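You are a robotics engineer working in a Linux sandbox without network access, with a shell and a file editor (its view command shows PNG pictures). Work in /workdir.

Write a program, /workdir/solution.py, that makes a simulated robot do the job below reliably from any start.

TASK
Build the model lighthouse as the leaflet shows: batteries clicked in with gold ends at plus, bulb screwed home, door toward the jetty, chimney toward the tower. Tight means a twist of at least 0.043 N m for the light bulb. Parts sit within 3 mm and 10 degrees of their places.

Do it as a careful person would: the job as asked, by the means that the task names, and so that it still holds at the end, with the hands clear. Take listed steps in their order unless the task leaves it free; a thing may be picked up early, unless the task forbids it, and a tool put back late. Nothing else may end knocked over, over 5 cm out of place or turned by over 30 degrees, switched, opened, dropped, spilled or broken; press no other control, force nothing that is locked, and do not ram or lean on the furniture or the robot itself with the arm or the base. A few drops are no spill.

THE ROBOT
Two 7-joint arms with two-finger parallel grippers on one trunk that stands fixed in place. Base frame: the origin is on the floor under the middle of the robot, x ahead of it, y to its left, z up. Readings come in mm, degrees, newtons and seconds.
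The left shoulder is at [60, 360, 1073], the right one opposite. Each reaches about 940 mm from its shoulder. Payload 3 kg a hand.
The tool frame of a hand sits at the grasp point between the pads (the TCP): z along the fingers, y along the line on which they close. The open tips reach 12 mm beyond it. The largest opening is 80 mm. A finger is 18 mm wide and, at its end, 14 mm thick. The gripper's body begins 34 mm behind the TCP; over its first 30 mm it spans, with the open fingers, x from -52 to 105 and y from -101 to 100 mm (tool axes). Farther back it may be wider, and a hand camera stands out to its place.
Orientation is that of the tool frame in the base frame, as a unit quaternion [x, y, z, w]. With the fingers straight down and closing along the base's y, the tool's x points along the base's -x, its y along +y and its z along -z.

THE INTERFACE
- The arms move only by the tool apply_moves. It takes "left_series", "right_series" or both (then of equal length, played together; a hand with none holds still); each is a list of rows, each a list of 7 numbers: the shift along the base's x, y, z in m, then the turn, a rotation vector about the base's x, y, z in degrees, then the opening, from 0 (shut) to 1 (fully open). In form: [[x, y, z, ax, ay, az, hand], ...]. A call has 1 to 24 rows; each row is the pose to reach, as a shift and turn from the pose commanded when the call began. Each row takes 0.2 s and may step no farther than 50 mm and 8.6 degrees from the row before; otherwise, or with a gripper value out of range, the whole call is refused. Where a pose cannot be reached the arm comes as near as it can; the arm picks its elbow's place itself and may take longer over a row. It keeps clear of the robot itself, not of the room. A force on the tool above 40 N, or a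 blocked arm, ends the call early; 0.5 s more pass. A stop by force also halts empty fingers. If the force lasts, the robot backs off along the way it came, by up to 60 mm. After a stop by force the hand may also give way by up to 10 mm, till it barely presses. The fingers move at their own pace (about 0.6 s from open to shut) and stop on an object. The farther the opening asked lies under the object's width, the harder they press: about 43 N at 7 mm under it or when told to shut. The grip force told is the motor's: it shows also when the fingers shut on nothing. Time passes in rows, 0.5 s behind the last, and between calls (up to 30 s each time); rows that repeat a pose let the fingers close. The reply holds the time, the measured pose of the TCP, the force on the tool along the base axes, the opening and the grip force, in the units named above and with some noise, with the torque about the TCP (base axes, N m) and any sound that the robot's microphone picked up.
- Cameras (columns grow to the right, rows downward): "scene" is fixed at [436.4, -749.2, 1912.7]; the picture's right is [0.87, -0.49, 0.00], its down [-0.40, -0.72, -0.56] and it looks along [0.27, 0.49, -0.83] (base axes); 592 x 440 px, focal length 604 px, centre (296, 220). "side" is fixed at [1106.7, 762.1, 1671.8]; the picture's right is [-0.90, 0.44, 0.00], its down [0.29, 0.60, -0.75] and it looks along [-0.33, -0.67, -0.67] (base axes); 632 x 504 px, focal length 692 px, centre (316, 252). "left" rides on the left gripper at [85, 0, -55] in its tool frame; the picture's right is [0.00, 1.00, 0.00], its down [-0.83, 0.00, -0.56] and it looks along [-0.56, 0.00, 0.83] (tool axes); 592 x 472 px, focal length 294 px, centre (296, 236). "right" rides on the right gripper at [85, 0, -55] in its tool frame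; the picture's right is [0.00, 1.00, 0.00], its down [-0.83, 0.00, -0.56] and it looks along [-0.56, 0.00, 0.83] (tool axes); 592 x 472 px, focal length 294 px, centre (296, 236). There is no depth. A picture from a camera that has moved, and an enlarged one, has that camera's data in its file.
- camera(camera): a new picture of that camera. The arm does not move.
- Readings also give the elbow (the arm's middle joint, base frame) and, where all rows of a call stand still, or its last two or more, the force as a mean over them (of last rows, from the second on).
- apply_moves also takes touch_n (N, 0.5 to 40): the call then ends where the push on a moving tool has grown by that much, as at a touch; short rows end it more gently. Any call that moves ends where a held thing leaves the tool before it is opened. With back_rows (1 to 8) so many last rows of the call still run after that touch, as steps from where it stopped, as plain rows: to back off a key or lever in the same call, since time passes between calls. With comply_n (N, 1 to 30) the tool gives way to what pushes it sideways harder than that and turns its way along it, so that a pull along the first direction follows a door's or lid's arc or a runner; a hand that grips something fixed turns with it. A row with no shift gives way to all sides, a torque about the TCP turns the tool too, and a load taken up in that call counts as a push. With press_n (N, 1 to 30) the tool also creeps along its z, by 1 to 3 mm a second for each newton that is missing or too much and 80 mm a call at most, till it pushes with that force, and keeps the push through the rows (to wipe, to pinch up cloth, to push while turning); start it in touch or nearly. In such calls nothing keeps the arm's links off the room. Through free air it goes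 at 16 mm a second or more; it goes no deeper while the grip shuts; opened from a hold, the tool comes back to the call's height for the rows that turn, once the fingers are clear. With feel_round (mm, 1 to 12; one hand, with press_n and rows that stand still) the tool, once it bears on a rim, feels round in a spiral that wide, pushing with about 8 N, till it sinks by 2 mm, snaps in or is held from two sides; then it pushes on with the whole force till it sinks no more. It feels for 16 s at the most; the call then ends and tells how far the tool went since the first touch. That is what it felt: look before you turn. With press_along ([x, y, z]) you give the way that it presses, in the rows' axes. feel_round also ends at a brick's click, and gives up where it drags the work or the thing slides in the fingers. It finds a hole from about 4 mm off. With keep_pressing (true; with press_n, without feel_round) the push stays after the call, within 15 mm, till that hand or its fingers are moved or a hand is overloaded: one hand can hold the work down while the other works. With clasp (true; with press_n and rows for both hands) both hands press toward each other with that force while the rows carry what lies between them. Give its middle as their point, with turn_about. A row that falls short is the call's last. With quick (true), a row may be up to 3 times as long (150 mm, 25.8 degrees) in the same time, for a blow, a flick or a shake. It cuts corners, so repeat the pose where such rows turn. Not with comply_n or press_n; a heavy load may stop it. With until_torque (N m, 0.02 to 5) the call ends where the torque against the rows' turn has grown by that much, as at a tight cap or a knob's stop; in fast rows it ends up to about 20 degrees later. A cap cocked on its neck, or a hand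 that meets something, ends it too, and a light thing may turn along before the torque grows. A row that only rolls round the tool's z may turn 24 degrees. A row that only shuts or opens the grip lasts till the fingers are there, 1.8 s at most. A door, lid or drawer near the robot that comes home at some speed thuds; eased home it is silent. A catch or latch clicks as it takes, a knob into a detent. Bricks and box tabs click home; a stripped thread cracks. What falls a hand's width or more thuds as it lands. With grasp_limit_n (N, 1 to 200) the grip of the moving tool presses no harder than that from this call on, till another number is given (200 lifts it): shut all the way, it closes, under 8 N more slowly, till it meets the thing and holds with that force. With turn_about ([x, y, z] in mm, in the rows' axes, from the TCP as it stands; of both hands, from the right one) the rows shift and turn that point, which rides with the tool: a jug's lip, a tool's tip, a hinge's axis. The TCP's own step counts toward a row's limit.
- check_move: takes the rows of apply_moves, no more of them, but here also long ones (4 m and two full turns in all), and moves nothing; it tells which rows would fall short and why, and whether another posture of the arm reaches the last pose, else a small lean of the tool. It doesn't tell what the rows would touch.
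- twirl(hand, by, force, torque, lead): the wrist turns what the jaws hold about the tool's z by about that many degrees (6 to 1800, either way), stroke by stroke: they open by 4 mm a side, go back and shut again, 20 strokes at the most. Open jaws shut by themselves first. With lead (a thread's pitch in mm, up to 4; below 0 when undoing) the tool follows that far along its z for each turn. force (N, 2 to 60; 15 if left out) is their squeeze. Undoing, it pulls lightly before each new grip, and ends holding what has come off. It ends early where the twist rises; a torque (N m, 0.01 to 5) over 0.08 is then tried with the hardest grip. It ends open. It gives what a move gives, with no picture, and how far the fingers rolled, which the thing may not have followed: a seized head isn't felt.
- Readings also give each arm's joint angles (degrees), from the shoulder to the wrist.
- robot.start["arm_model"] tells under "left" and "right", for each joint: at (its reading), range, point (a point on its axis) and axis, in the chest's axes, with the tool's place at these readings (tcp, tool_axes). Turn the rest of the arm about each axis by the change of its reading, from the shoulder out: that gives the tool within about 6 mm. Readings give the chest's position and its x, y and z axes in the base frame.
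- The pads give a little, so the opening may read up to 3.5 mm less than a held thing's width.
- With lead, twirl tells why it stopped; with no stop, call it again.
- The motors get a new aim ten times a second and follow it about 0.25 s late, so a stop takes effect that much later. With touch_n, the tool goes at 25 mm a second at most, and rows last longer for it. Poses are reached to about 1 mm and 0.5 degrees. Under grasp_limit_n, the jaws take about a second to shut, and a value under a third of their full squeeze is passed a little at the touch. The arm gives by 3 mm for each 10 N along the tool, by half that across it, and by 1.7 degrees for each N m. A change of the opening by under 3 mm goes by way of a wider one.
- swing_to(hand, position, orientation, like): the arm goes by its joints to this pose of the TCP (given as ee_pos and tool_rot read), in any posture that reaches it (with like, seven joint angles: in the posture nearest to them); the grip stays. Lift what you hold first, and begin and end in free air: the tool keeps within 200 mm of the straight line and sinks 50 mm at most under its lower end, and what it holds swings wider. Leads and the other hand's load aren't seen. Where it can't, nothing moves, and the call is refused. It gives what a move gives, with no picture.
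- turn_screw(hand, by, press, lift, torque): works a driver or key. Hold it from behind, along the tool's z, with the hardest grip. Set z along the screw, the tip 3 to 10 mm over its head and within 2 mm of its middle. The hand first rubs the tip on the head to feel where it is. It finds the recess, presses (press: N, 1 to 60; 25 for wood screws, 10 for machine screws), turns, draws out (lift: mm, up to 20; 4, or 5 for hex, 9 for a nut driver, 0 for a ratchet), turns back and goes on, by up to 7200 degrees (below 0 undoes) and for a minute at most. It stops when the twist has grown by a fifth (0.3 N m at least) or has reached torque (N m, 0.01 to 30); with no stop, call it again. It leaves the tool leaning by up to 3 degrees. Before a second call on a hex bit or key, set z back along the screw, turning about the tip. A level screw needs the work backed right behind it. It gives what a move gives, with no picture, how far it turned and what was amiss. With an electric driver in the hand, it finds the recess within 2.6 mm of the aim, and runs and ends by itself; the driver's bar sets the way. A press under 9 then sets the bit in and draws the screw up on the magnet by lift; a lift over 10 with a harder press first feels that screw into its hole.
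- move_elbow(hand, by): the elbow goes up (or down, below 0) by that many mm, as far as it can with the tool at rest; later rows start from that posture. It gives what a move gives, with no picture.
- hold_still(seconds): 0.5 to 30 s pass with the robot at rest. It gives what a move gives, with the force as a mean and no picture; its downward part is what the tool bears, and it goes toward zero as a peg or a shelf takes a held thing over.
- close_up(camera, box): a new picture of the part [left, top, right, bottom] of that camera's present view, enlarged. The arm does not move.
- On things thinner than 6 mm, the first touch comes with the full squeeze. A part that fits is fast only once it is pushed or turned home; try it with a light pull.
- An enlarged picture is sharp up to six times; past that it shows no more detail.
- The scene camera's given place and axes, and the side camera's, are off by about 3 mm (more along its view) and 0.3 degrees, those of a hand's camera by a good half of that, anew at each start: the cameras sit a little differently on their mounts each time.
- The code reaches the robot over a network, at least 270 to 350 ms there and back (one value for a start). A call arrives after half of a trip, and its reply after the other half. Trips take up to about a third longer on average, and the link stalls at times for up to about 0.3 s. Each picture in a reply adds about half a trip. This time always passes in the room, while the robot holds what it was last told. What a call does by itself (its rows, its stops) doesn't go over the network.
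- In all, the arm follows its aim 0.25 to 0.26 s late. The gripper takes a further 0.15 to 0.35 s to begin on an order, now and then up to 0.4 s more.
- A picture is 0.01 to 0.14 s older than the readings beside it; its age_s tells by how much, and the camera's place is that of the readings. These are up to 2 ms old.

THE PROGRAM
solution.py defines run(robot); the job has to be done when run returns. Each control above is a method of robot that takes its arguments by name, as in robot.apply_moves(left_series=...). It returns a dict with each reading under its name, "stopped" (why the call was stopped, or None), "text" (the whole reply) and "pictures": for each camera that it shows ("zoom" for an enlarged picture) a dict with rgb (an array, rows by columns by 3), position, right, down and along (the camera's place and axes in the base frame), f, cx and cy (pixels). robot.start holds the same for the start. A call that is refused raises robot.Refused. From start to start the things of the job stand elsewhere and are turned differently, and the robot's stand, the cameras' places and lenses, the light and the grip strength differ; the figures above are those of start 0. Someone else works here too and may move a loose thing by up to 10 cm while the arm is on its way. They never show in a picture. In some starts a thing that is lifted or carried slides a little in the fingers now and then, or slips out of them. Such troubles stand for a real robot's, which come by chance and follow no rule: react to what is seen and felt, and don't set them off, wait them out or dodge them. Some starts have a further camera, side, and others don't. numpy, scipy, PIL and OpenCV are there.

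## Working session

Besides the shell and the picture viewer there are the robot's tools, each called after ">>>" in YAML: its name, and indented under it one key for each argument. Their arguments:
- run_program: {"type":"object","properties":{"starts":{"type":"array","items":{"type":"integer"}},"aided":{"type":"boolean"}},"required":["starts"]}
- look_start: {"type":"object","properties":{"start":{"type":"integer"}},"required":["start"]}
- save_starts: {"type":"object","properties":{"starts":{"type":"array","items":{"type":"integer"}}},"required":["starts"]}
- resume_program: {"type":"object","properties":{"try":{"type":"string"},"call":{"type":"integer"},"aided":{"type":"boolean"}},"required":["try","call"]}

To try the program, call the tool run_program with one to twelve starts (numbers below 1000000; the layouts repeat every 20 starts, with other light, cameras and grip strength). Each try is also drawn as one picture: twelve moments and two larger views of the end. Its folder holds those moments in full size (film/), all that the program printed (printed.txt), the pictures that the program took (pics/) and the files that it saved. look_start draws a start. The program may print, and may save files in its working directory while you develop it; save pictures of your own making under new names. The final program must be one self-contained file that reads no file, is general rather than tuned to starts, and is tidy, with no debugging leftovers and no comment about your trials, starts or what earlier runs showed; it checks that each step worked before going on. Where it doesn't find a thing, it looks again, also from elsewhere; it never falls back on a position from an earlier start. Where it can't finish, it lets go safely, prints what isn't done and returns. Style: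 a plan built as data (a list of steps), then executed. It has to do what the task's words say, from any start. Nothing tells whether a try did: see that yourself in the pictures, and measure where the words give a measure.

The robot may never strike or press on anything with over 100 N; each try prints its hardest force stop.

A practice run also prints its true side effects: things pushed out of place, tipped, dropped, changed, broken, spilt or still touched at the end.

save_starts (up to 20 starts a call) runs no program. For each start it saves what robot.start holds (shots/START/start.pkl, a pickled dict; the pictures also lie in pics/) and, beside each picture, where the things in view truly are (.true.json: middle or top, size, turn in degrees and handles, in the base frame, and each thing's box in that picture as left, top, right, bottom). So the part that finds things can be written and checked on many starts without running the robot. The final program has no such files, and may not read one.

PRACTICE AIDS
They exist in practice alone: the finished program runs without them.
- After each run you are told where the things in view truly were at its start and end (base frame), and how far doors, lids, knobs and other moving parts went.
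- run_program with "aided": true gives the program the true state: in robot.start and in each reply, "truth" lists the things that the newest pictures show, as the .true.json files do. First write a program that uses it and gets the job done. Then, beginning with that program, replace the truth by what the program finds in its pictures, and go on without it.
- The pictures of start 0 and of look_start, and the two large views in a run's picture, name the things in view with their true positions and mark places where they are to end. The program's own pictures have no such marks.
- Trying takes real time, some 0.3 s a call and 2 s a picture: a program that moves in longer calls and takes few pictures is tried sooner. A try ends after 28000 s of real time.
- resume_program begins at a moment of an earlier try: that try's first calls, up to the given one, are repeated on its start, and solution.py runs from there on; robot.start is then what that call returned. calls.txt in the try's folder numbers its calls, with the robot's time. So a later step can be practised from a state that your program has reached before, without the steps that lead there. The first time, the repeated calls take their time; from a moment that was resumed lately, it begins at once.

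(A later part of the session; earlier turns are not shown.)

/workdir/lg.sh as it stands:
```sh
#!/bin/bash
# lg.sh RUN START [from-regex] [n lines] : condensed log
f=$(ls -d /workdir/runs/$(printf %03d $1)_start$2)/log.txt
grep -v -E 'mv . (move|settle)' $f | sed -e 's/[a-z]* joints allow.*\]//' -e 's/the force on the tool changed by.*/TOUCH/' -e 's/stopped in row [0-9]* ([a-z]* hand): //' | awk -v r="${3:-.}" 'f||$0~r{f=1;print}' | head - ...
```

>>> run_program:
  starts: [23,26,27,28,29,30,31,32]
  aided: true

```text
start 23: the program ran to its end; ended at 1267 s after 510 calls; force stops 0; side effects: none; picture: runs/032_start23/film.png
truly, at the start (base frame, mm): cottage middle [845.0, -290.0, 764.0], turned -90.0 degrees; cottage roof middle [755.0, -292.0, 768.0], turned -90.0 degrees; chimney middle [687.0, -355.0, 761.0], turned -90.0 degrees; jetty middle [683.0, -280.0, 754.0], turned -90.0 degrees; widest tower drum middle [850.0, 95.0, 760.0], turned -90.0 degrees; wide tower drum middle [760.0, 30.0, 760.0], turned -90.0 degrees; middling tower drum middle [825.0, 170.0, 760.0], turned -90.0 degrees; narrow tower drum middle [760.0, 108.0, 760.0], turned -90.0 degrees; narrowest tower drum middle [747.0, 175.0, 760.0], turned -90.0 degrees; gallery middle [850.0, 8.0, 755.0], turned -90.0 degrees; lantern middle [840.0, -390.0, 765.0], turned -90.0 degrees; lantern dome middle [765.0, -392.0, 766.0], turned -90.0 degrees; battery middle [690.0, 130.0, 756.0], turned -90.0 degrees; battery middle [690.0, 40.0, 756.0], turned -90.0 degrees; light bulb middle [695.0, -415.0, 766.0], turned -90.0 degrees; orange t-shirt middle [717.0, 315.0, 765.0]
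truly, at the end (base frame, mm): cottage middle [760.0, -163.0, 788.0], turned -90.0 degrees; cottage roof middle [759.0, -163.0, 818.0], turned -90.0 degrees; chimney middle [760.0, -145.0, 841.0], turned -91.0 degrees; jetty middle [690.0, -155.0, 763.0], turned -90.0 degrees; widest tower drum middle [760.0, -69.0, 784.0], turned -80.0 degrees; wide tower drum middle [761.0, -69.0, 808.0], turned -81.0 degrees; middling tower drum middle [760.0, -68.0, 832.0], turned -141.0 degrees; narrow tower drum middle [761.0, -69.0, 856.0], turned -171.0 degrees; narrowest tower drum middle [761.0, -69.0, 879.0], turned -150.0 degrees; gallery middle [760.0, -69.0, 899.0], turned -74.0 degrees; lantern middle [760.0, -69.0, 916.0], turned -19.0 degrees; lantern dome middle [760.0, -68.0, 945.0], turned 10.0 degrees; battery middle [772.0, -163.0, 782.0], turned -91.0 degrees; battery middle [748.0, -163.0, 782.0], turned -90.0 degrees; light bulb middle [760.0, -69.0, 909.0], turned 43.0 degrees; teal t-shirt middle [698.0, -555.0, 762.0]
732s narrowest drum, attempt 1: it isn't where it should be
1267s The lighthouse is built.

start 26: the program ran to its end; ended at 1881 s after 635 calls; force stops 0; side effects: none; picture: runs/032_start26/film.png
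truly, at the start (base frame, mm): cottage middle [845.0, -290.0, 764.0], turned -90.0 degrees; cottage roof middle [755.0, -292.0, 768.0], turned -90.0 degrees; chimney middle [687.0, -355.0, 761.0], turned -90.0 degrees; jetty middle [683.0, -280.0, 754.0], turned -90.0 degrees; widest tower drum middle [850.0, 95.0, 760.0], turned -90.0 degrees; wide tower drum middle [760.0, 30.0, 760.0], turned -90.0 degrees; middling tower drum middle [825.0, 170.0, 760.0], turned -90.0 degrees; narrow tower drum middle [760.0, 108.0, 760.0], turned -90.0 degrees; narrowest tower drum middle [747.0, 175.0, 760.0], turned -90.0 degrees; gallery middle [850.0, 8.0, 755.0], turned -90.0 degrees; lantern middle [840.0, -390.0, 765.0], turned -90.0 degrees; lantern dome middle [765.0, -392.0, 766.0], turned -90.0 degrees; battery middle [690.0, 130.0, 756.0], turned -90.0 degrees; battery middle [690.0, 40.0, 756.0], turned -90.0 degrees; light bulb middle [695.0, -415.0, 766.0], turned -90.0 degrees; orange t-shirt middle [717.0, 315.0, 765.0]
truly, at the end (base frame, mm): cottage middle [760.0, -161.0, 788.0], turned -90.0 degrees; cottage roof middle [761.0, -161.0, 818.0], turned -90.0 degrees; chimney middle [761.0, -143.0, 841.0], turned -90.0 degrees; jetty middle [691.0, -155.0, 763.0], turned -90.0 degrees; widest tower drum middle [760.0, -67.0, 784.0], turned -80.0 degrees; wide tower drum middle [761.0, -68.0, 808.0], turned -81.0 degrees; middling tower drum middle [760.0, -67.0, 832.0], turned -141.0 degrees; narrow tower drum middle [760.0, -67.0, 856.0], turned -163.0 degrees; narrowest tower drum middle [760.0, -68.0, 879.0], turned 141.0 degrees; gallery middle [760.0, -68.0, 899.0], turned -64.0 degrees; lantern middle [760.0, -68.0, 916.0], turned -90.0 degrees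; lantern dome middle [760.0, -67.0, 945.0], turned 10.0 degrees; battery middle [748.0, -162.0, 782.0], turned -89.0 degrees; battery middle [772.0, -162.0, 782.0], turned -90.0 degrees; light bulb middle [760.0, -68.0, 909.0], turned 54.0 degrees; teal t-shirt middle [698.0, -555.0, 762.0]
1470s bulb, attempt 1: it is nowhere to be seen
1881s The lighthouse is built.

start 27: the program ran to its end; ended at 1378 s after 532 calls; force stops 0; side effects: none; picture: runs/032_start27/film.png
truly, at the start (base frame, mm): cottage middle [845.0, -290.0, 764.0], turned -90.0 degrees; cottage roof middle [755.0, -292.0, 768.0], turned -90.0 degrees; chimney middle [687.0, -355.0, 761.0], turned -90.0 degrees; jetty middle [683.0, -280.0, 754.0], turned -90.0 degrees; widest tower drum middle [850.0, 95.0, 760.0], turned -90.0 degrees; wide tower drum middle [760.0, 30.0, 760.0], turned -90.0 degrees; middling tower drum middle [825.0, 170.0, 760.0], turned -90.0 degrees; narrow tower drum middle [760.0, 108.0, 760.0], turned -90.0 degrees; narrowest tower drum middle [747.0, 175.0, 760.0], turned -90.0 degrees; gallery middle [850.0, 8.0, 755.0], turned -90.0 degrees; lantern middle [840.0, -390.0, 765.0], turned -90.0 degrees; lantern dome middle [765.0, -392.0, 766.0], turned -90.0 degrees; battery middle [690.0, 130.0, 756.0], turned -90.0 degrees; battery middle [690.0, 40.0, 756.0], turned -90.0 degrees; light bulb middle [695.0, -415.0, 766.0], turned -90.0 degrees; model island middle [740.0, -120.0, 825.0], turned -90.0 degrees
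truly, at the end (base frame, mm): cottage middle [760.0, -162.0, 788.0], turned -90.0 degrees; cottage roof middle [760.0, -162.0, 818.0], turned -90.0 degrees; chimney middle [760.0, -145.0, 841.0], turned -90.0 degrees; jetty middle [691.0, -155.0, 763.0], turned -90.0 degrees; widest tower drum middle [760.0, -69.0, 784.0], turned -80.0 degrees; wide tower drum middle [760.0, -68.0, 808.0], turned -80.0 degrees; middling tower drum middle [760.0, -68.0, 832.0], turned -140.0 degrees; narrow tower drum middle [760.0, -68.0, 856.0], turned -171.0 degrees; narrowest tower drum middle [760.0, -68.0, 879.0], turned 159.0 degrees; gallery middle [760.0, -68.0, 899.0], turned -73.0 degrees; lantern middle [760.0, -68.0, 916.0], turned -19.0 degrees; lantern dome middle [760.0, -68.0, 945.0], turned 10.0 degrees; battery middle [748.0, -163.0, 782.0], turned -91.0 degrees; light bulb middle [760.0, -68.0, 909.0], turned 43.0 degrees; teal t-shirt middle [698.0, -555.0, 762.0]; orange t-shirt middle [717.0, 315.0, 765.0]
302s battery, attempt 1: the right arm stopped: stopped in row 22 (right hand): the held thing left the tool; the commanded pose is now the measured one
407s battery, attempt 2: no hand can take it from where it lies to its seat
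1378s The lighthouse is built.

start 28: the program ran to its end; ended at 1203 s after 476 calls; force stops 0; side effects: none; picture: runs/032_start28/film.png
truly, at the start (base frame, mm): cottage middle [845.0, -290.0, 764.0], turned -90.0 degrees; cottage roof middle [755.0, -292.0, 768.0], turned -90.0 degrees; chimney middle [687.0, -355.0, 761.0], turned -90.0 degrees; jetty middle [683.0, -280.0, 754.0], turned -90.0 degrees; widest tower drum middle [850.0, 95.0, 760.0], turned -90.0 degrees; wide tower drum middle [760.0, 30.0, 760.0], turned -90.0 degrees; middling tower drum middle [825.0, 170.0, 760.0], turned -90.0 degrees; narrow tower drum middle [760.0, 108.0, 760.0], turned -90.0 degrees; narrowest tower drum middle [747.0, 175.0, 760.0], turned -90.0 degrees; gallery middle [850.0, 8.0, 755.0], turned -90.0 degrees; lantern middle [840.0, -390.0, 765.0], turned -90.0 degrees; lantern dome middle [765.0, -392.0, 766.0], turned -90.0 degrees; battery middle [690.0, 130.0, 756.0], turned -90.0 degrees; battery middle [690.0, 40.0, 756.0], turned -90.0 degrees; light bulb middle [695.0, -415.0, 766.0], turned -90.0 degrees; orange t-shirt middle [717.0, 315.0, 765.0]
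truly, at the end (base frame, mm): cottage middle [759.0, -162.0, 788.0], turned -90.0 degrees; cottage roof middle [760.0, -162.0, 818.0], turned -90.0 degrees; chimney middle [760.0, -144.0, 841.0], turned -90.0 degrees; jetty middle [691.0, -155.0, 763.0], turned -90.0 degrees; widest tower drum middle [759.0, -68.0, 784.0], turned -79.0 degrees; wide tower drum middle [760.0, -68.0, 808.0], turned -80.0 degrees; middling tower drum middle [760.0, -69.0, 832.0], turned -140.0 degrees; narrow tower drum middle [760.0, -68.0, 856.0], turned -170.0 degrees; narrowest tower drum middle [760.0, -68.0, 879.0], turned 160.0 degrees; gallery middle [760.0, -68.0, 899.0], turned -78.0 degrees; lantern middle [760.0, -68.0, 916.0], turned -90.0 degrees; lantern dome middle [760.0, -68.0, 945.0], turned 10.0 degrees; battery middle [772.0, -162.0, 782.0], turned -90.0 degrees; battery middle [748.0, -162.0, 782.0], turned -91.0 degrees; light bulb middle [760.0, -68.0, 909.0], turned 42.0 degrees; teal t-shirt middle [698.0, -555.0, 762.0]
764s gallery, attempt 1: the left arm stopped: stopped in row 3 (left hand): the held thing left the tool; the commanded pose is now the measured one
1203s The lighthouse is built.

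start 29: the program ran to its end; ended at 1238 s after 496 calls; force stops 0; side effects: none; picture: runs/032_start29/film.png
truly, at the start (base frame, mm): cottage middle [845.0, -290.0, 764.0], turned -90.0 degrees; cottage roof middle [755.0, -292.0, 768.0], turned -90.0 degrees; chimney middle [687.0, -355.0, 761.0], turned -90.0 degrees; jetty middle [683.0, -280.0, 754.0], turned -90.0 degrees; widest tower drum middle [850.0, 95.0, 760.0], turned -90.0 degrees; wide tower drum middle [760.0, 30.0, 760.0], turned -90.0 degrees; middling tower drum middle [825.0, 170.0, 760.0], turned -90.0 degrees; narrow tower drum middle [760.0, 108.0, 760.0], turned -90.0 degrees; narrowest tower drum middle [747.0, 175.0, 760.0], turned -90.0 degrees; gallery middle [850.0, 8.0, 755.0], turned -90.0 degrees; lantern middle [840.0, -390.0, 765.0], turned -90.0 degrees; lantern dome middle [765.0, -392.0, 766.0], turned -90.0 degrees; battery middle [690.0, 130.0, 756.0], turned -90.0 degrees; battery middle [690.0, 40.0, 756.0], turned -90.0 degrees; light bulb middle [695.0, -415.0, 766.0], turned -90.0 degrees; orange t-shirt middle [717.0, 315.0, 765.0]
truly, at the end (base frame, mm): cottage middle [760.0, -162.0, 788.0], turned -90.0 degrees; cottage roof middle [760.0, -161.0, 818.0], turned -90.0 degrees; chimney middle [760.0, -143.0, 841.0], turned -91.0 degrees; jetty middle [691.0, -155.0, 763.0], turned -90.0 degrees; widest tower drum middle [760.0, -68.0, 784.0], turned -80.0 degrees; wide tower drum middle [760.0, -68.0, 808.0], turned -89.0 degrees; middling tower drum middle [760.0, -68.0, 832.0], turned -140.0 degrees; narrow tower drum middle [760.0, -68.0, 856.0], turned -173.0 degrees; narrowest tower drum middle [760.0, -68.0, 879.0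], turned 159.0 degrees; gallery middle [760.0, -68.0, 899.0], turned -69.0 degrees; lantern middle [760.0, -68.0, 916.0], turned -96.0 degrees; lantern dome middle [760.0, -68.0, 945.0], turned 3.0 degrees; battery middle [772.0, -162.0, 782.0], turned -90.0 degrees; battery middle [748.0, -162.0, 782.0], turned -91.0 degrees; light bulb middle [760.0, -68.0, 909.0], turned 43.0 degrees; teal t-shirt middle [698.0, -555.0, 762.0]
584s wide drum, attempt 1: the left arm stopped: stopped in row 11 (left hand): the held thing left the tool; the commanded pose is now the measured one
1238s The lighthouse is built.

start 30: the program ran to its end; ended at 1247 s after 517 calls; force stops 0; side effects: none; picture: runs/032_start30/film.png
truly, at the start (base frame, mm): cottage middle [845.0, -290.0, 764.0], turned -90.0 degrees; cottage roof middle [755.0, -292.0, 768.0], turned -90.0 degrees; chimney middle [687.0, -355.0, 761.0], turned -90.0 degrees; jetty middle [683.0, -280.0, 754.0], turned -90.0 degrees; widest tower drum middle [850.0, 95.0, 760.0], turned -90.0 degrees; wide tower drum middle [760.0, 30.0, 760.0], turned -90.0 degrees; middling tower drum middle [825.0, 170.0, 760.0], turned -90.0 degrees; narrow tower drum middle [760.0, 108.0, 760.0], turned -90.0 degrees; narrowest tower drum middle [747.0, 175.0, 760.0], turned -90.0 degrees; gallery middle [850.0, 8.0, 755.0], turned -90.0 degrees; lantern middle [840.0, -390.0, 765.0], turned -90.0 degrees; lantern dome middle [765.0, -392.0, 766.0], turned -90.0 degrees; battery middle [690.0, 130.0, 756.0], turned -90.0 degrees; battery middle [690.0, 40.0, 756.0], turned -90.0 degrees; light bulb middle [695.0, -415.0, 766.0], turned -90.0 degrees; orange t-shirt middle [717.0, 315.0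, 765.0]
truly, at the end (base frame, mm): cottage middle [759.0, -163.0, 788.0], turned -90.0 degrees; cottage roof middle [760.0, -163.0, 818.0], turned -90.0 degrees; chimney middle [760.0, -145.0, 841.0], turned 0.0 degrees; jetty middle [691.0, -155.0, 763.0], turned -90.0 degrees; widest tower drum middle [760.0, -69.0, 784.0], turned -78.0 degrees; wide tower drum middle [760.0, -69.0, 808.0], turned -80.0 degrees; middling tower drum middle [760.0, -68.0, 832.0], turned -142.0 degrees; narrow tower drum middle [760.0, -68.0, 856.0], turned -172.0 degrees; narrowest tower drum middle [760.0, -68.0, 879.0], turned 171.0 degrees; gallery middle [760.0, -68.0, 899.0], turned -72.0 degrees; lantern middle [760.0, -68.0, 916.0], turned -54.0 degrees; lantern dome middle [759.0, -68.0, 945.0], turned 10.0 degrees; battery middle [771.0, -163.0, 782.0], turned -90.0 degrees; battery middle [747.0, -163.0, 782.0], turned -91.0 degrees; light bulb middle [760.0, -68.0, 909.0], turned 43.0 degrees; teal t-shirt middle [698.0, -555.0, 762.0]
420s roof, attempt 1: it isn't where it should be
1048s lantern, attempt 1: the right arm stopped: stopped in row 18 (right hand): the held thing left the tool; the commanded pose is now the measured one
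1247s The lighthouse is built.

start 31: the program ran to its end; ended at 1150 s after 466 calls; force stops 0; side effects: none; picture: runs/032_start31/film.png
truly, at the start (base frame, mm): cottage middle [845.0, -290.0, 764.0], turned -90.0 degrees; cottage roof middle [755.0, -292.0, 768.0], turned -90.0 degrees; chimney middle [687.0, -355.0, 761.0], turned -90.0 degrees; jetty middle [683.0, -280.0, 754.0], turned -90.0 degrees; widest tower drum middle [850.0, 95.0, 760.0], turned -90.0 degrees; wide tower drum middle [760.0, 30.0, 760.0], turned -90.0 degrees; middling tower drum middle [825.0, 170.0, 760.0], turned -90.0 degrees; narrow tower drum middle [760.0, 108.0, 760.0], turned -90.0 degrees; narrowest tower drum middle [747.0, 175.0, 760.0], turned -90.0 degrees; gallery middle [850.0, 8.0, 755.0], turned -90.0 degrees; lantern middle [840.0, -390.0, 765.0], turned -90.0 degrees; lantern dome middle [765.0, -392.0, 766.0], turned -90.0 degrees; battery middle [690.0, 130.0, 756.0], turned -90.0 degrees; battery middle [690.0, 40.0, 756.0], turned -90.0 degrees; light bulb middle [695.0, -415.0, 766.0], turned -90.0 degrees; orange t-shirt middle [717.0, 315.0, 765.0]
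truly, at the end (base frame, mm): cottage middle [759.0, -162.0, 788.0], turned -90.0 degrees; cottage roof middle [759.0, -162.0, 818.0], turned -90.0 degrees; chimney middle [759.0, -145.0, 841.0], turned -90.0 degrees; jetty middle [690.0, -154.0, 763.0], turned -90.0 degrees; widest tower drum middle [760.0, -68.0, 784.0], turned -80.0 degrees; wide tower drum middle [761.0, -68.0, 808.0], turned -80.0 degrees; middling tower drum middle [760.0, -68.0, 832.0], turned -141.0 degrees; narrow tower drum middle [760.0, -68.0, 856.0], turned -171.0 degrees; narrowest tower drum middle [760.0, -68.0, 879.0], turned 159.0 degrees; gallery middle [760.0, -68.0, 899.0], turned -75.0 degrees; lantern middle [759.0, -68.0, 916.0], turned -20.0 degrees; lantern dome middle [760.0, -68.0, 945.0], turned 10.0 degrees; battery middle [772.0, -162.0, 782.0], turned -89.0 degrees; battery middle [747.0, -162.0, 782.0], turned -90.0 degrees; light bulb middle [760.0, -68.0, 909.0], turned 41.0 degrees; teal t-shirt middle [698.0, -555.0, 762.0]
1150s The lighthouse is built.

start 32: the program ran to its end; ended at 1159 s after 460 calls; force stops 0; side effects: none; picture: runs/032_start32/film.png
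truly, at the start (base frame, mm): cottage middle [845.0, -290.0, 764.0], turned -90.0 degrees; cottage roof middle [755.0, -292.0, 768.0], turned -90.0 degrees; chimney middle [687.0, -355.0, 761.0], turned -90.0 degrees; jetty middle [683.0, -280.0, 754.0], turned -90.0 degrees; widest tower drum middle [850.0, 95.0, 760.0], turned -90.0 degrees; wide tower drum middle [760.0, 30.0, 760.0], turned -90.0 degrees; middling tower drum middle [825.0, 170.0, 760.0], turned -90.0 degrees; narrow tower drum middle [760.0, 108.0, 760.0], turned -90.0 degrees; narrowest tower drum middle [747.0, 175.0, 760.0], turned -90.0 degrees; gallery middle [850.0, 8.0, 755.0], turned -90.0 degrees; lantern middle [840.0, -390.0, 765.0], turned -90.0 degrees; lantern dome middle [765.0, -392.0, 766.0], turned -90.0 degrees; battery middle [690.0, 130.0, 756.0], turned -90.0 degrees; battery middle [690.0, 40.0, 756.0], turned -90.0 degrees; light bulb middle [695.0, -415.0, 766.0], turned -90.0 degrees; model island middle [740.0, -120.0, 825.0], turned -90.0 degrees
truly, at the end (base frame, mm): cottage middle [760.0, -162.0, 788.0], turned -91.0 degrees; cottage roof middle [760.0, -162.0, 818.0], turned -91.0 degrees; chimney middle [761.0, -144.0, 841.0], turned -91.0 degrees; jetty middle [690.0, -154.0, 763.0], turned -90.0 degrees; widest tower drum middle [761.0, -68.0, 784.0], turned -81.0 degrees; wide tower drum middle [761.0, -68.0, 808.0], turned -71.0 degrees; middling tower drum middle [761.0, -68.0, 832.0], turned -131.0 degrees; narrow tower drum middle [760.0, -68.0, 856.0], turned -171.0 degrees; narrowest tower drum middle [760.0, -68.0, 879.0], turned 170.0 degrees; gallery middle [761.0, -68.0, 899.0], turned -74.0 degrees; lantern middle [760.0, -68.0, 916.0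], turned -90.0 degrees; lantern dome middle [760.0, -68.0, 945.0], turned 10.0 degrees; battery middle [748.0, -162.0, 782.0], turned -90.0 degrees; battery middle [772.0, -163.0, 782.0], turned -90.0 degrees; light bulb middle [761.0, -68.0, 909.0], turned 42.0 degrees; teal t-shirt middle [698.0, -555.0, 762.0]
1159s The lighthouse is built.
```

```bash
cd /workdir; ./lg.sh 32 27 'PLAN battery' 700 | grep -E "PLAN|PRINT|TRUE batt|TRI|heard|click_in|try_step|find_again|sweep" | head -70
```

```text
134/52 PLAN battery left 49.8 cost 20.8 rise 0.0 [690.1 129.4 764.8  -0.1  -0.   -0. ] [690.2 158.4 764.8  -0.1  -0.   -0. ] relay
162/63   TRUE battery [690.0, 158.0, 776.0] -90.0 1
169/67   TRUE battery [690.0, 159.0, 756.0] -90.0 2
169/67 PLAN battery right 14.2 cost 10.1 rise 13.0 [690.  157.2 763.7  91.2  -0.  -15. ] [ 772.1 -164.1  790.5   90.    -0.   -15. ] seat
223/85   TRUE battery [772.0, -164.0, 817.0] -91.0 2
231/89     mv r set_opening<let_go<click_in [ 771.4 -164.4  804.    90.2   -0.3  -15.9] F [0.3, -0.7, -0.1] w 20.9 J [-10, 57, 30, 81, -13, 44, -74]
233/91   TRUE battery [772.0, -162.0, 788.0] -90.0 3
233/91   LOC 28 click_in battery q0.89 c1.00 [ 771.7 -162.2  780.7] d [-0.4  0.4  2.6] [-0.9  0.   0.1] 0.3s
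243/96     mv r click_in<try_step [ 773.5 -162.8  800.8   90.    -0.5    0.2] F [-0.6, -0.1, 0.8] w 0.1 J [1, 56, 20, 76, -22, 52, -64] heard: snap TOUCH
245/97     mv r lift<click_in [ 773.  -162.4  844.9   90.    -0.5    0.2] F [0.1, 0.7, -0.5] w 0.1 J [0, 52, 22, 77, -21, 55, -64]
245/98   TRUE battery [772.0, -162.0, 782.0] -90.0 1
245/98   LOC 29 try_step battery q0.94 c0.70 [ 772.  -162.5  775.1] d [-0.2 -0.  -0.1] [0.1 0.  0.2] 0.4s
245/98 PLAN battery right 49.8 cost 16.3 rise 0.0 [688.5  39.4 766.7 179.8  -0.   15. ] [688.6  68.4 766.7 179.8  -0.   15. ] relay
265/106   TRUE battery [691.0, 69.0, 777.0] -90.0 0
273/110   TRUE battery [772.0, -162.0, 782.0] -90.0 0
273/110   TRUE battery [690.0, 68.0, 756.0] -91.0 4
273/110 PLAN battery right 14.2 cost 6.7 rise 16.7 [690.   68.7 761.8  87.9  -0.   -0. ] [ 748.1 -162.5  788.6   90.    -0.    -0. ] seat
302/119 PRINT battery, attempt 1: the right arm stopped: the held thing left the tool; the commanded pose is now the measured one
312/124   TRUE battery [695.0, 41.0, 759.0] -169.0 0
312/124   LOC 36 find_again battery q0.39 c0.25 [ 748.  -162.5  778.4] d [-0.1  0.   0.3] [ 0.2  0.  -0.2] 0.4s
312/124   LOC 37 find_again battery q0.55 c0.22 [ 744.8 -163.3  778.7] d [-3.4 -1.2  0.6] [ 3.4  0.1 -0.4] 0.3s
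366/143   TRI 65 battery 2 q0.92 [695.4  42.1 752.1] d [0.  0.4 1.5] [-0.2 -2.3  0.7]
366/143   TRI 66 battery 2 q0.91 [695.4  42.  752.1] d [ 2.8 -1.8  0.8] [ 0.6 -1.2 -2.8]
401/154     mv l sweep_out<bring [649.6  -3.2 768.8 -75.    0.1  -0.2] F [0.7, 0.1, 0.0] w 80.4 J [39, 50, -8, 90, 10, 40, -49]
405/155     mv l sweep_out<bring [650.2  56.7 767.1 -75.    0.1  -0.2] F [0.9, 0.0, -0.2] w 80.4 J [35, 46, -8, 99, 10, 36, -54]
407/156     mv l lift<sweep_out [650.3  58.2 827.9 -75.    0.1  -0.2] F [-0.2, 0.3, -1.0] w 80.4 J [37, 39, -11, 101, 10, 41, -54]
407/156 PRINT battery, attempt 2: no hand can take it from where it lies to its seat
425/163   TRUE battery [682.0, 106.0, 755.0] -171.0 73
425/163   LOC 69 find_again battery q0.40 c0.22 [ 748.1 -162.5  778.1] d [-0. -0.  0.] [0.1 0.  0. ] 0.4s
425/163   LOC 70 find_again battery q0.56 c0.16 [ 745.  -162.8  778.5] d [-3.1 -0.3  0.4] [-0.3  0.1 -0. ] 0.4s
471/180   TRI 97 battery 2 q0.97 [681.9 107.6 747.7] d [ 0.1 -0.8 -1.9] [ 0.2 -0.5  0.2]
471/180   TRI 98 battery 2 q0.93 [682.2 105.4 747.3] d [-0.2  0.1 -0.5] [ 0.5 -0.1  0.2]
485/186 PLAN battery left 49.8 cost 19.9 rise 0.0 [682.1 104.9 767.2  98.7   0.1  15.5] [ 686.9   68.4  767.8 -180.2   -0.    33. ] relay
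521/198   TRUE battery [689.0, 68.0, 776.0] -90.0 91
528/202   TRUE battery [690.0, 67.0, 756.0] -90.0 92
528/202 PLAN battery right 14.2 cost 6.7 rise 16.7 [690.2  67.8 761.8  89.4  -0.   -0. ] [ 748.1 -162.5  788.6   90.    -0.    -0. ] seat
569/215   TRUE battery [749.0, -164.0, 816.0] -90.0 91
582/223     mv r set_opening<let_go<click_in [ 748.5 -163.   805.8   89.8   -0.2   -1.3] F [-0.6, 0.3, 0.3] w 20.9 J [12, 49, 4, 85, -3, 46, -73]
584/225   TRUE battery [772.0, -163.0, 782.0] -90.0 0
584/225   TRUE battery [748.0, -163.0, 788.0] -91.0 92
584/225   LOC 108 click_in battery q0.85 c1.00 [ 748.5 -162.   780.3] d [0.3 0.5 2.2] [-0.5 -0.  -0.9] 0.3s
597/232     mv r click_in<try_step [ 748.3 -162.5  801.2   90.4   -0.2    0.2] F [0.0, -0.8, -0.1] w 0.0 J [13, 50, 4, 84, -4, 46, -72] heard: snap TOUCH
600/233     mv r lift<click_in [ 747.8 -163.4  845.4   90.4   -0.2    0.2] F [0.1, 0.4, -0.2] w 0.0 J [13, 45, 4, 86, -4, 49, -72]
600/234   TRUE battery [748.0, -163.0, 782.0] -91.0 88
600/234   LOC 109 try_step battery q0.95 c0.70 [ 748.1 -162.6  774.9] d [ 0.  -0.1 -0.2] [ 0.2  0.  -0.9] 0.3s
600/234 PLAN jetty right 74 cost 4.0 rise 0.0 [ 682.9 -280.5  762.9   -0.    -0.     0. ] [ 691.1 -155.5  771.9   -0.     0.    -0. ] seat
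633/248     mv r set_opening<let_go<try_step [ 691.  -155.6  771.    -0.1    0.5    0. ] F [-0.7, 0.0, -0.7] w 80.2 J [27, 46, -10, 99, 13, 37, 10]
635/250   TRUE battery [748.0, -163.0, 782.0] -91.0 89
635/250   LOC 113 try_step jetty q0.98 c1.00 [ 691.  -155.6  756.8] d [-0.3 -0.1 -0.1] [-0.2 -1.3  0.3] 0.3s
635/250 PLAN cottage right 56 cost 5.0 rise 0.0 [ 844.9 -290.6  773.9   90.    -0.     0. ] [ 760.1 -162.5  797.9   90.    -0.    -0. ] seat
669/263     mv r set_opening<let_go<try_step [ 759.7 -163.3  798.2   90.2   -0.2    0. ] F [0.6, -0.3, -0.1] w 64.3 J [11, 52, 6, 80, -6, 48, -71]
671/265   LOC 117 try_step cottage q0.80 c1.00 [ 760.1 -162.3  771.9] d [-0.   0.2 -0. ] [-0.1 -0.2  0.1] 0.5s
671/265 PLAN roof right 58 cost 4.0 rise 0.0 [ 754.9 -292.6  767.4   90.    -0.     0. ] [ 760.1 -162.5  817.4   90.    -0.    -0. ] seat
702/278     mv r set_opening<let_go<try_step [ 760.  -162.6  815.8   90.1    0.3   -0.5] F [0.1, -0.4, 0.6] w 65.3 J [10, 50, 8, 81, -7, 49, -71]
704/280   LOC 121 try_step roof q0.98 c1.00 [ 759.5 -162.2  797.8] d [-0.6  0.3 -0.1] [-0.  0. -0.] 0.4s
704/280 PLAN chimney right 14 cost 1.0 rise 0.0 [ 686.8 -355.6  768.9   89.9   -0.     0. ] [ 760.1 -144.5  848.9   90.    -0.    -0. ] seat
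732/291   TRUE battery [748.0, -163.0, 782.0] -91.0 90
741/296     mv r set_opening<let_go<try_step [ 760.3 -144.   848.9   90.2    0.1   -0.1] F [0.4, -0.3, 0.2] w 20.9 J [12, 48, 7, 79, -7, 53, -70]
743/298   LOC 125 try_step chimney q1.00 c1.00 [ 760.6 -144.5  828. ] d [0.5 0.  0.1] [-0.1  0.1  0.4] 0.2s
743/298 PLAN widest drum left 55.5 cost 8.1 rise 76.3 [ 847.2   94.6  773.7 -190.    -0.    28. ] [ 757.3  -68.5  797.7 -180.    -0.    28. ] seat
808/324     mv l set_opening<let_go<try_step [ 758.3  -69.3  875.4 -180.2    0.2   28. ] F [0.0, 0.4, -0.1] w 62.8 J [33, 53, 0, 73, -27, 32, -127]
810/326   LOC 129 try_step widest drum q0.99 c1.00 [760.5 -69.2 772.2] d [ 0.4 -0.7  0.3] [-0.1  0.3  0. ] 0.2s
810/326 PLAN wide drum left 50.7 cost 5.8 rise 53.6 [758.9  31.2 773.4 -60.    0.  -22. ] [758.7 -66.8 821.4 -50.    0.  -22. ] seat
849/341     mv l set_opening<let_go<try_step [758.6 -66.1 874.9 -50.2  -0.  -22. ] F [0.3, 0.0, 0.4] w 57.2 J [32, 54, -2, 72, 16, 34, -30]
852/343   LOC 133 try_step wide drum q0.91 c1.00 [760.  -68.3 795.8] d [-0.1  0.2 -0.1] [ 0. -0.  0.] 0.3s
852/343 PLAN middling drum left 45.9 cost 3.6 rise 29.9 [ 823.2  168.   773.4 -140.     0.    22. ] [ 757.9  -68.1  845.4 -190.    -0.    22. ] seat
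894/358     mv l set_opening<let_go<try_step [ 759.8  -68.8  876.4 -190.5   -0.2   21.9] F [-0.6, -0.4, 0.0] w 53.0 J [25, 55, 11, 70, -27, 38, -142]
896/360   LOC 137 try_step middling drum q1.00 c1.00 [760.  -68.7 820. ] d [-0.1 -0.1  0.1] [-0.1  0.3  0. ] 0.3s
896/360 PLAN narrow drum left 41.1 cost 2.4 rise 5.9 [ 759.3  105.   773.4 -110.     0.    22. ] [ 757.9  -68.1  869.4 -190.    -0.    22. ] seat
941/378     mv l set_opening<let_go<try_step [ 757.3  -68.1  875.5 -190.3   -0.3   22.2] F [-0.5, 0.1, 0.0] w 47.8 J [24, 54, 12, 71, -28, 37, -141]
```

```bash
cd /workdir; grep -E "PLAN|PRINT|TRUE light bulb|TRI|identify bulb" runs/032_start26/log.txt | cut -c1-150 | head -90
```

```text
12/5   TRUE light bulb [695.0, -415.0, 766.0] -90.0 0
91/43   LOC 13 identify bulb q0.91 c0.40 [ 695.3 -414.8  751.1] d [ 0.5  1.3 -0. ] [ 0. -0. -0.] 0.3s
91/44   LOC 14 identify bulb q0.40 c0.55 [ 609.6 -560.9  751.1] d [ 0.7  3.3 -0. ] [0. 0. 0.] 0.3s
91/44   LOC 15 identify bulb q0.45 c0.45 [ 608.6 -562.8  748.8] d [-0.1  1.4 -2.2] [-0.3  0.5  0. ] 0.3s
140/54   LOC 23 identify bulb q0.35 c1.00 [766.3 243.4 751.1] d [-0.5 -0.6 -0. ] [ 0. -0.  0.] 0.3s
140/54   LOC 24 identify bulb q0.35 c1.00 [767.1 244.3 751.2] d [0.3 0.4 0.1] [-0.2  0.1  0. ] 0.3s
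140/55   LOC 25 identify bulb q0.24 c0.85 [744.  408.9 751.1] d [-0.8  0.9  0. ] [ 0. -0. -0.] 0.3s
140/55   LOC 26 identify bulb q0.25 c0.85 [744.  408.6 751.7] d [-0.8  0.6  0.6] [ 0.1  0.1 -0. ] 0.3s
140/56   LOC 27 identify bulb q0.40 c0.72 [759.  102.9 776.1] d [ 0.1  1.2 -0. ] [ 0.  -0.   0.8] 0.3s
140/56   LOC 28 identify bulb q0.39 c0.72 [758.9 102.9 775.5] d [ 0.1  1.1 -0.5] [ 0.2 -0.   0.3] 0.3s
140/56   LOC 29 identify bulb q0.32 c0.72 [758.5 103.  776.1] d [ 1.6  1.2 -0. ] [ 0.  -0.   0.6] 0.3s
140/56   LOC 30 identify bulb q0.41 c0.72 [758.8 102.9 775.5] d [ 2.   1.1 -0.5] [ 0.4 -0.1  0.2] 0.3s
140/56   LOC 31 identify bulb q0.39 c0.93 [741.2 120.2 781. ] d [-0.3 -0.   0. ] [-0.   0.  -1.1] 0.3s
140/56   LOC 32 identify bulb q0.40 c0.93 [741.2 120.2 781. ] d [-0.3 -0.1  0. ] [-0.   0.  -1.2] 0.3s
140/56   LOC 33 identify bulb q0.40 c0.84 [759.7 121.2 772.1] d [ 0.9 -2.7  0. ] [ 0.  0. -0.] 0.3s
140/56   LOC 34 identify bulb q0.42 c0.84 [759.7 121.5 772.9] d [ 0.9 -2.5  0.9] [0.2 0.3 0. ] 0.3s
140/56   LOC 35 identify bulb q0.37 c0.84 [760.5 120.9 772. ] d [ 0.9 -0.2 -0. ] [-0.3  0.3 -0. ] 0.3s
140/56   LOC 36 identify bulb q0.30 c0.73 [758.7 127.4 776. ] d [-1.1  1.7 -0.7] [-0.7 -0.4 -0.5] 0.3s
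140/56   LOC 37 identify bulb q0.35 c0.80 [755.9 124.1 776.5] d [ 0.3  0.7 -0.3] [-0.3  0.2  0.8] 0.2s
140/56   LOC 38 identify bulb q0.41 c0.84 [755.6 119.5 776.5] d [-0.1  0.9 -0.4] [-0.7  0.   0.9] 0.2s
140/56   LOC 39 identify bulb q0.29 c0.85 [759.7 116.5 776.9] d [0. 0. 0.] [-0.2  0.  -0.2] 0.2s
140/56   LOC 40 identify bulb q0.34 c0.84 [764.2 119.5 776.4] d [ 0.5  0.9 -0.4] [-0.8  0.1 -1.2] 0.3s
140/56   LOC 41 identify bulb q0.29 c0.85 [764.5 124.9 776.3] d [ 0.7  1.3 -0.4] [-0.   0.3  0.1] 0.3s
140/57   LOC 42 identify bulb q0.34 c1.00 [753.   33.6 781. ] d [-0.6  0.1 -0. ] [0.  0.  1.9] 0.3s
140/57   LOC 43 identify bulb q0.36 c1.00 [753.   33.5 780.8] d [-0.6  0.4 -0.3] [-0.   0.6  3.2] 0.3s
140/57   LOC 44 identify bulb q0.32 c0.94 [756.7  28.3 781. ] d [-0.9 -0.2  0. ] [ 0.   0.  -3.7] 0.3s
140/57   LOC 45 identify bulb q0.33 c0.94 [756.7  28.3 780.9] d [-1.2  0.  -0.1] [ 0.3 -0.1 -2. ] 0.3s
140/57   LOC 46 identify bulb q0.43 c1.00 [766.9  32.1 776.1] d [-0.2  0.4 -0. ] [-0.  -0.  -1.2] 0.3s
140/57   LOC 47 identify bulb q0.37 c1.00 [766.9  31.8 775.7] d [-0.2  0.3 -0.4] [-0.1  0.1 -1.9] 0.3s
140/57   LOC 48 identify bulb q0.23 c0.84 [760.2  53.1 772.1] d [-0.5 -2.9  0. ] [ 0.  0. -0.] 0.3s
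140/57   LOC 49 identify bulb q0.21 c0.84 [760.6  53.9 773.8] d [-0.3 -2.3  1.7] [ 1.  -0.3 -0. ] 0.3s
140/57   LOC 50 identify bulb q0.37 c1.00 [766.9  31.9 776.1] d [-0.  0. -0.] [-0.  -0.1 -0.5] 0.3s
140/57   LOC 51 identify bulb q0.34 c1.00 [767.5  34.3 779.8] d [ 0.6  0.6 -0.4] [-0.  -0.  -0.1] 0.3s
140/57   LOC 52 identify bulb q0.36 c1.00 [766.   34.2 776.4] d [ 1.1  0.4 -0.1] [ 0.4 -0.2  2.7] 0.3s
140/57   LOC 53 identify bulb q0.32 c1.00 [765.1  31.5 776.2] d [ 0.1  0.4 -0.3] [0.1 0.  0.8] 0.3s
140/57   LOC 54 identify bulb q0.33 c1.00 [767.1  33.1 779.1] d [ 0.2  1.7 -1.2] [0.3 0.3 3.7] 0.3s
140/57   LOC 55 identify bulb q0.35 c0.93 [767.4  34.7 782.8] d [-0.4  1.6 -1.2] [0.1 0.8 5.9] 0.3s
140/57   LOC 56 identify bulb q0.37 c0.93 [767.4  35.1 782.8] d [-0.3  1.4 -1.2] [0.1 0.4 4.3] 0.3s
140/58   LOC 57 identify bulb q0.23 c0.85 [744.6 410.9 748.1] d [-0.2  1.   0. ] [-0. -0. -0.] 0.2s
140/58   LOC 58 identify bulb q0.22 c0.85 [744.5 410.6 748.7] d [-0.2  0.7  0.7] [-0.   0.2  0. ] 0.2s
140/58   LOC 59 identify bulb q0.22 c0.85 [744.6 410.9 748.1] d [-0.2  1.   0. ] [-0. -0. -0.] 0.3s
140/58   LOC 60 identify bulb q0.22 c0.85 [744.6 410.6 748.7] d [-0.2  0.7  0.7] [-0.   0.1  0. ] 0.3s
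188/63   LOC 61 identify bulb q0.80 c0.60 [ 695.5 -414.9  751.1] d [ 0.5  2.1 -0. ] [-0.  0. -0.] 0.3s
188/64   LOC 62 identify bulb q0.28 c0.70 [798.7 183.3 751.1] d [-0.3  0.2  0. ] [-0.  0.  0.] 0.2s
188/64   LOC 63 identify bulb q0.18 c0.76 [799.  183.1 751.1] d [ 0. -0. -0.] [ 0.1  0.2 -0. ] 0.2s
188/65   LOC 64 identify bulb q0.33 c0.65 [761.   87.8 772.1] d [-0.  -3.3 -0. ] [ 0. -0.  0.] 0.3s
188/65   LOC 65 identify bulb q0.33 c0.65 [761.   89.5 770. ] d [ 0.  -1.7 -2. ] [0.7 0.  0. ] 0.3s
188/65   LOC 66 identify bulb q0.18 c0.95 [754.7 110.4 776.1] d [-0.6  0.8  0. ] [-0.  -0.   1.9] 0.3s
188/65   LOC 67 identify bulb q0.18 c0.95 [755.  110.2 776.5] d [-0.5  0.5  0.5] [-0.2 -0.1  1. ] 0.3s
188/65   LOC 68 identify bulb q0.33 c0.95 [768.9  94.8 772.1] d [5.9 1.7 0. ] [-0.  0.  0.] 0.3s
188/65   LOC 69 identify bulb q0.33 c0.95 [768.4  93.6 773.2] d [5.8 0.8 1.2] [-1.   1.4  0. ] 0.3s
188/65   LOC 70 identify bulb q0.23 c0.80 [757.2  80.5 748.1] d [ 0.2 -0.6 -0. ] [0. 0. 0.] 0.3s
188/65   LOC 71 identify bulb q0.22 c0.80 [757.2  80.3 747.1] d [ 0.3 -0.9 -1. ] [0.4 0.2 0. ] 0.3s
188/65   LOC 72 identify bulb q0.37 c0.95 [769.   94.9 772.1] d [0.1 0.  0. ] [ 0.3  0.4 -0. ] 0.3s
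188/65   LOC 73 identify bulb q0.46 c0.89 [769.9  98.7 775.9] d [ 0.8 -0.8 -0.9] [ 0.2 -0.5 -0.5] 0.3s
188/65   LOC 74 identify bulb q0.38 c0.95 [764.8  94.9 774.2] d [-0.4 -2.3 -2.5] [ 0.1 -1.1 -1.2] 0.3s
188/65   LOC 75 identify bulb q0.29 c0.90 [763.9  90.  774.2] d [-1.  -2.5 -2.6] [ 0.1 -0.1 -0.4] 0.3s
188/65   LOC 76 identify bulb q0.28 c0.72 [769.7  89.7 776.2] d [ 0.8 -0.5 -0.6] [ 0.3  0.1 -0.1] 0.3s
188/65   LOC 77 identify bulb q0.31 c0.95 [773.5  91.6 775.7] d [ 0.4 -1.  -1.1] [ 0.3 -0.2  0.9] 0.3s
188/65   LOC 78 identify bulb q0.32 c0.85 [773.5  97.  776.7] d [ 0.5 -0.1 -0.1] [-0.2  0.1  0. ] 0.3s
188/66   LOC 79 identify bulb q0.23 c0.56 [761.3  16.8 772.1] d [ 0.3 -2.2 -0. ] [ 0.  0. -0.] 0.3s
188/66   LOC 80 identify bulb q0.11 c0.73 [761.   19.1 772. ] d [ 0. -0. -0.] [-0.  0. -0.] 0.3s
188/66   LOC 81 identify bulb q0.33 c0.93 [752.6  25.9 781. ] d [0.4 0.6 0. ] [-0.   0.  -1.9] 0.3s
188/66   LOC 82 identify bulb q0.35 c0.93 [752.7  25.7 781.3] d [0.4 0.5 0.3] [-0.   0.1 -1.6] 0.3s
188/66   LOC 83 identify bulb q0.30 c0.94 [766.8  26.9 776.1] d [-0.4 -1.  -0. ] [-0.   0.  -4.9] 0.3s
188/66   LOC 84 identify bulb q0.30 c0.94 [767.3  29.2 776. ] d [-0.1  0.  -0.1] [-0.  -0.1  0.4] 0.3s
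188/66   LOC 85 identify bulb q0.18 c0.89 [762.9   7.8 772.1] d [-2.1  2.8  0. ] [-0. -0. -0.] 0.3s
188/66   LOC 86 identify bulb q0.35 c0.85 [762.8   7.  773.7] d [-2.4  2.1  1.7] [-0.7 -0.7  0. ] 0.3s
188/66   LOC 87 identify bulb q0.33 c0.85 [762.7   6.9 773.7] d [-0.1 -0.   0. ] [-0.2 -0.2  0. ] 0.3s
188/66   LOC 88 identify bulb q0.36 c0.93 [762.6  11.2 778.1] d [-0.2 -0.5 -0.4] [0.1 0.1 0. ] 0.3s
188/66   LOC 89 identify bulb q0.30 c0.89 [758.5   8.8 778.1] d [-0.2 -0.5 -0.3] [-0.  -0.1  0.2] 0.3s
188/66   LOC 90 identify bulb q0.25 c0.85 [759.3   5.2 778.6] d [0.7 0.5 0.2] [ 0.1  0.3 -0.5] 0.3s
188/66   LOC 91 identify bulb q0.28 c0.60 [762.3   2.3 778.5] d [-0.7 -0.  -0. ] [ 0.1 -0.3  0.7] 0.3s
188/66   LOC 92 identify bulb q0.26 c0.75 [766.5   4.9 778.8] d [-0.4  0.3  0.2] [-0.1  0.  -0.2] 0.3s
188/66   LOC 93 identify bulb q0.31 c0.90 [767.5   8.9 778.1] d [ 0.7 -0.5 -0.4] [ 0.1  0.3 -0. ] 0.3s
188/67   LOC 94 identify bulb q0.73 c0.55 [ 694.7 -417.6  748.1] d [ 1.7  1.3 -0. ] [-0. -0. -0.] 0.4s
188/67   LOC 95 identify bulb q0.76 c0.60 [ 694.7 -417.7  748.1] d [-0.3  3.3 -0. ] [-0. -0. -0.] 0.3s
188/67   LOC 96 identify bulb q0.46 c0.66 [ 696.4 -409.2  752.1] d [ 2.2  3.7 -0. ] [ 0.  -0.  -4.7] 0.3s
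188/67   LOC 97 identify bulb q0.50 c0.66 [ 695.5 -411.8  749.8] d [ 1.4  1.1 -2.6] [ 1.2 -0.6 -4.1] 0.3s
188/67   LOC 98 identify bulb q0.68 c0.55 [ 695.  -417.4  748.1] d [0.1 0.2 0.1] [ 0.3 -0.7  0. ] 0.3s
188/67   LOC 99 identify bulb q0.65 c0.58 [ 695.1 -411.2  750. ] d [ 0.4  1.9 -2.8] [-0.4 -0.1  0.2] 0.3s
188/67   LOC 100 identify bulb q0.53 c0.65 [ 689.4 -413.7  750.5] d [-1.3  1.7 -2.2] [-0.4 -0.3  0. ] 0.3s
188/67   LOC 101 identify bulb q0.55 c0.51 [ 690.  -419.1  751.6] d [-1.   1.  -1.1] [-0.  -1.1  0.7] 0.3s
188/67   LOC 102 identify bulb q0.65 c0.45 [ 695.1 -421.   750.8] d [ 0.6  1.2 -2. ] [ 0.7  0.5 -0.8] 0.3s
188/67   LOC 103 identify bulb q0.51 c0.55 [ 699.6 -418.8  750.5] d [ 1.1  1.2 -2.2] [ 0.1  0.9 -0.6] 0.3s
188/67   LOC 104 identify bulb q0.53 c0.60 [ 700. -413.  749.] d [ 1.1  2.4 -3.8] [-0.4 -0.2 -0.7] 0.3s
230/73   LOC 105 identify bulb q0.26 c0.85 [809.3 367.2 751.1] d [ 0.7 -0.   0. ] [0. 0. 0.] 0.3s
230/73   LOC 106 identify bulb q0.24 c0.85 [809.3 367.5 751.5] d [0.7 0.3 0.4] [-0.   0.1  0. ] 0.3s
230/74   LOC 107 identify bulb q0.29 c0.85 [621.5 302.5 751.1] d [-1.1 -0.7  0. ] [-0.  0. -0.] 0.3s
230/74   LOC 108 identify bulb q0.28 c0.85 [621.4 302.5 751.3] d [-1.2 -0.7  0.2] [-0.3  0.3 -0. ] 0.2s
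```

```bash
cd /workdir; ls; wc -l src/*.py; cat build.sh; ls dev
```

```text
backup
build.sh
dev
lg.sh
log.txt
lv.py
mont.py
om.py
pics
runs
shots
solution.py
src
st.py
start0
v
  156 src/1_geometry.py
  206 src/2_kit.py
  232 src/3_sight.py
  195 src/4_arm.py
  424 src/5_planner.py
  609 src/6_builder.py
 1822 total
#!/bin/bash
cd /workdir; cat src/[1-9]_*.py > solution.py
for f in "$@"; do cat dev/$f.py >> solution.py; done
python3 -c "import solution" && wc -l solution.py
base.py
c1.py
cal.pkl
dA.py
drop.py
e1.py
e2.py
e3.py
e4.py
e5.py
e6.py
e7.py
e8.py
hook.py
i1.py
knock.py
m1.py
m2.py
m3.py
m4.py
m5.py
mc.py
mc2.py
p1.py
p2.py
p3.py
ph.py
qstats.py
r1.py
r2.py
r3.py
replay.py
seatstats.py
slips.py
stop7.py
sub.py
t0.py
t1.py
t10.py
t2.py
t3.py
t4.py
t5.py
t6.py
t7.py
t8.py
t9.py
vis0.py
```

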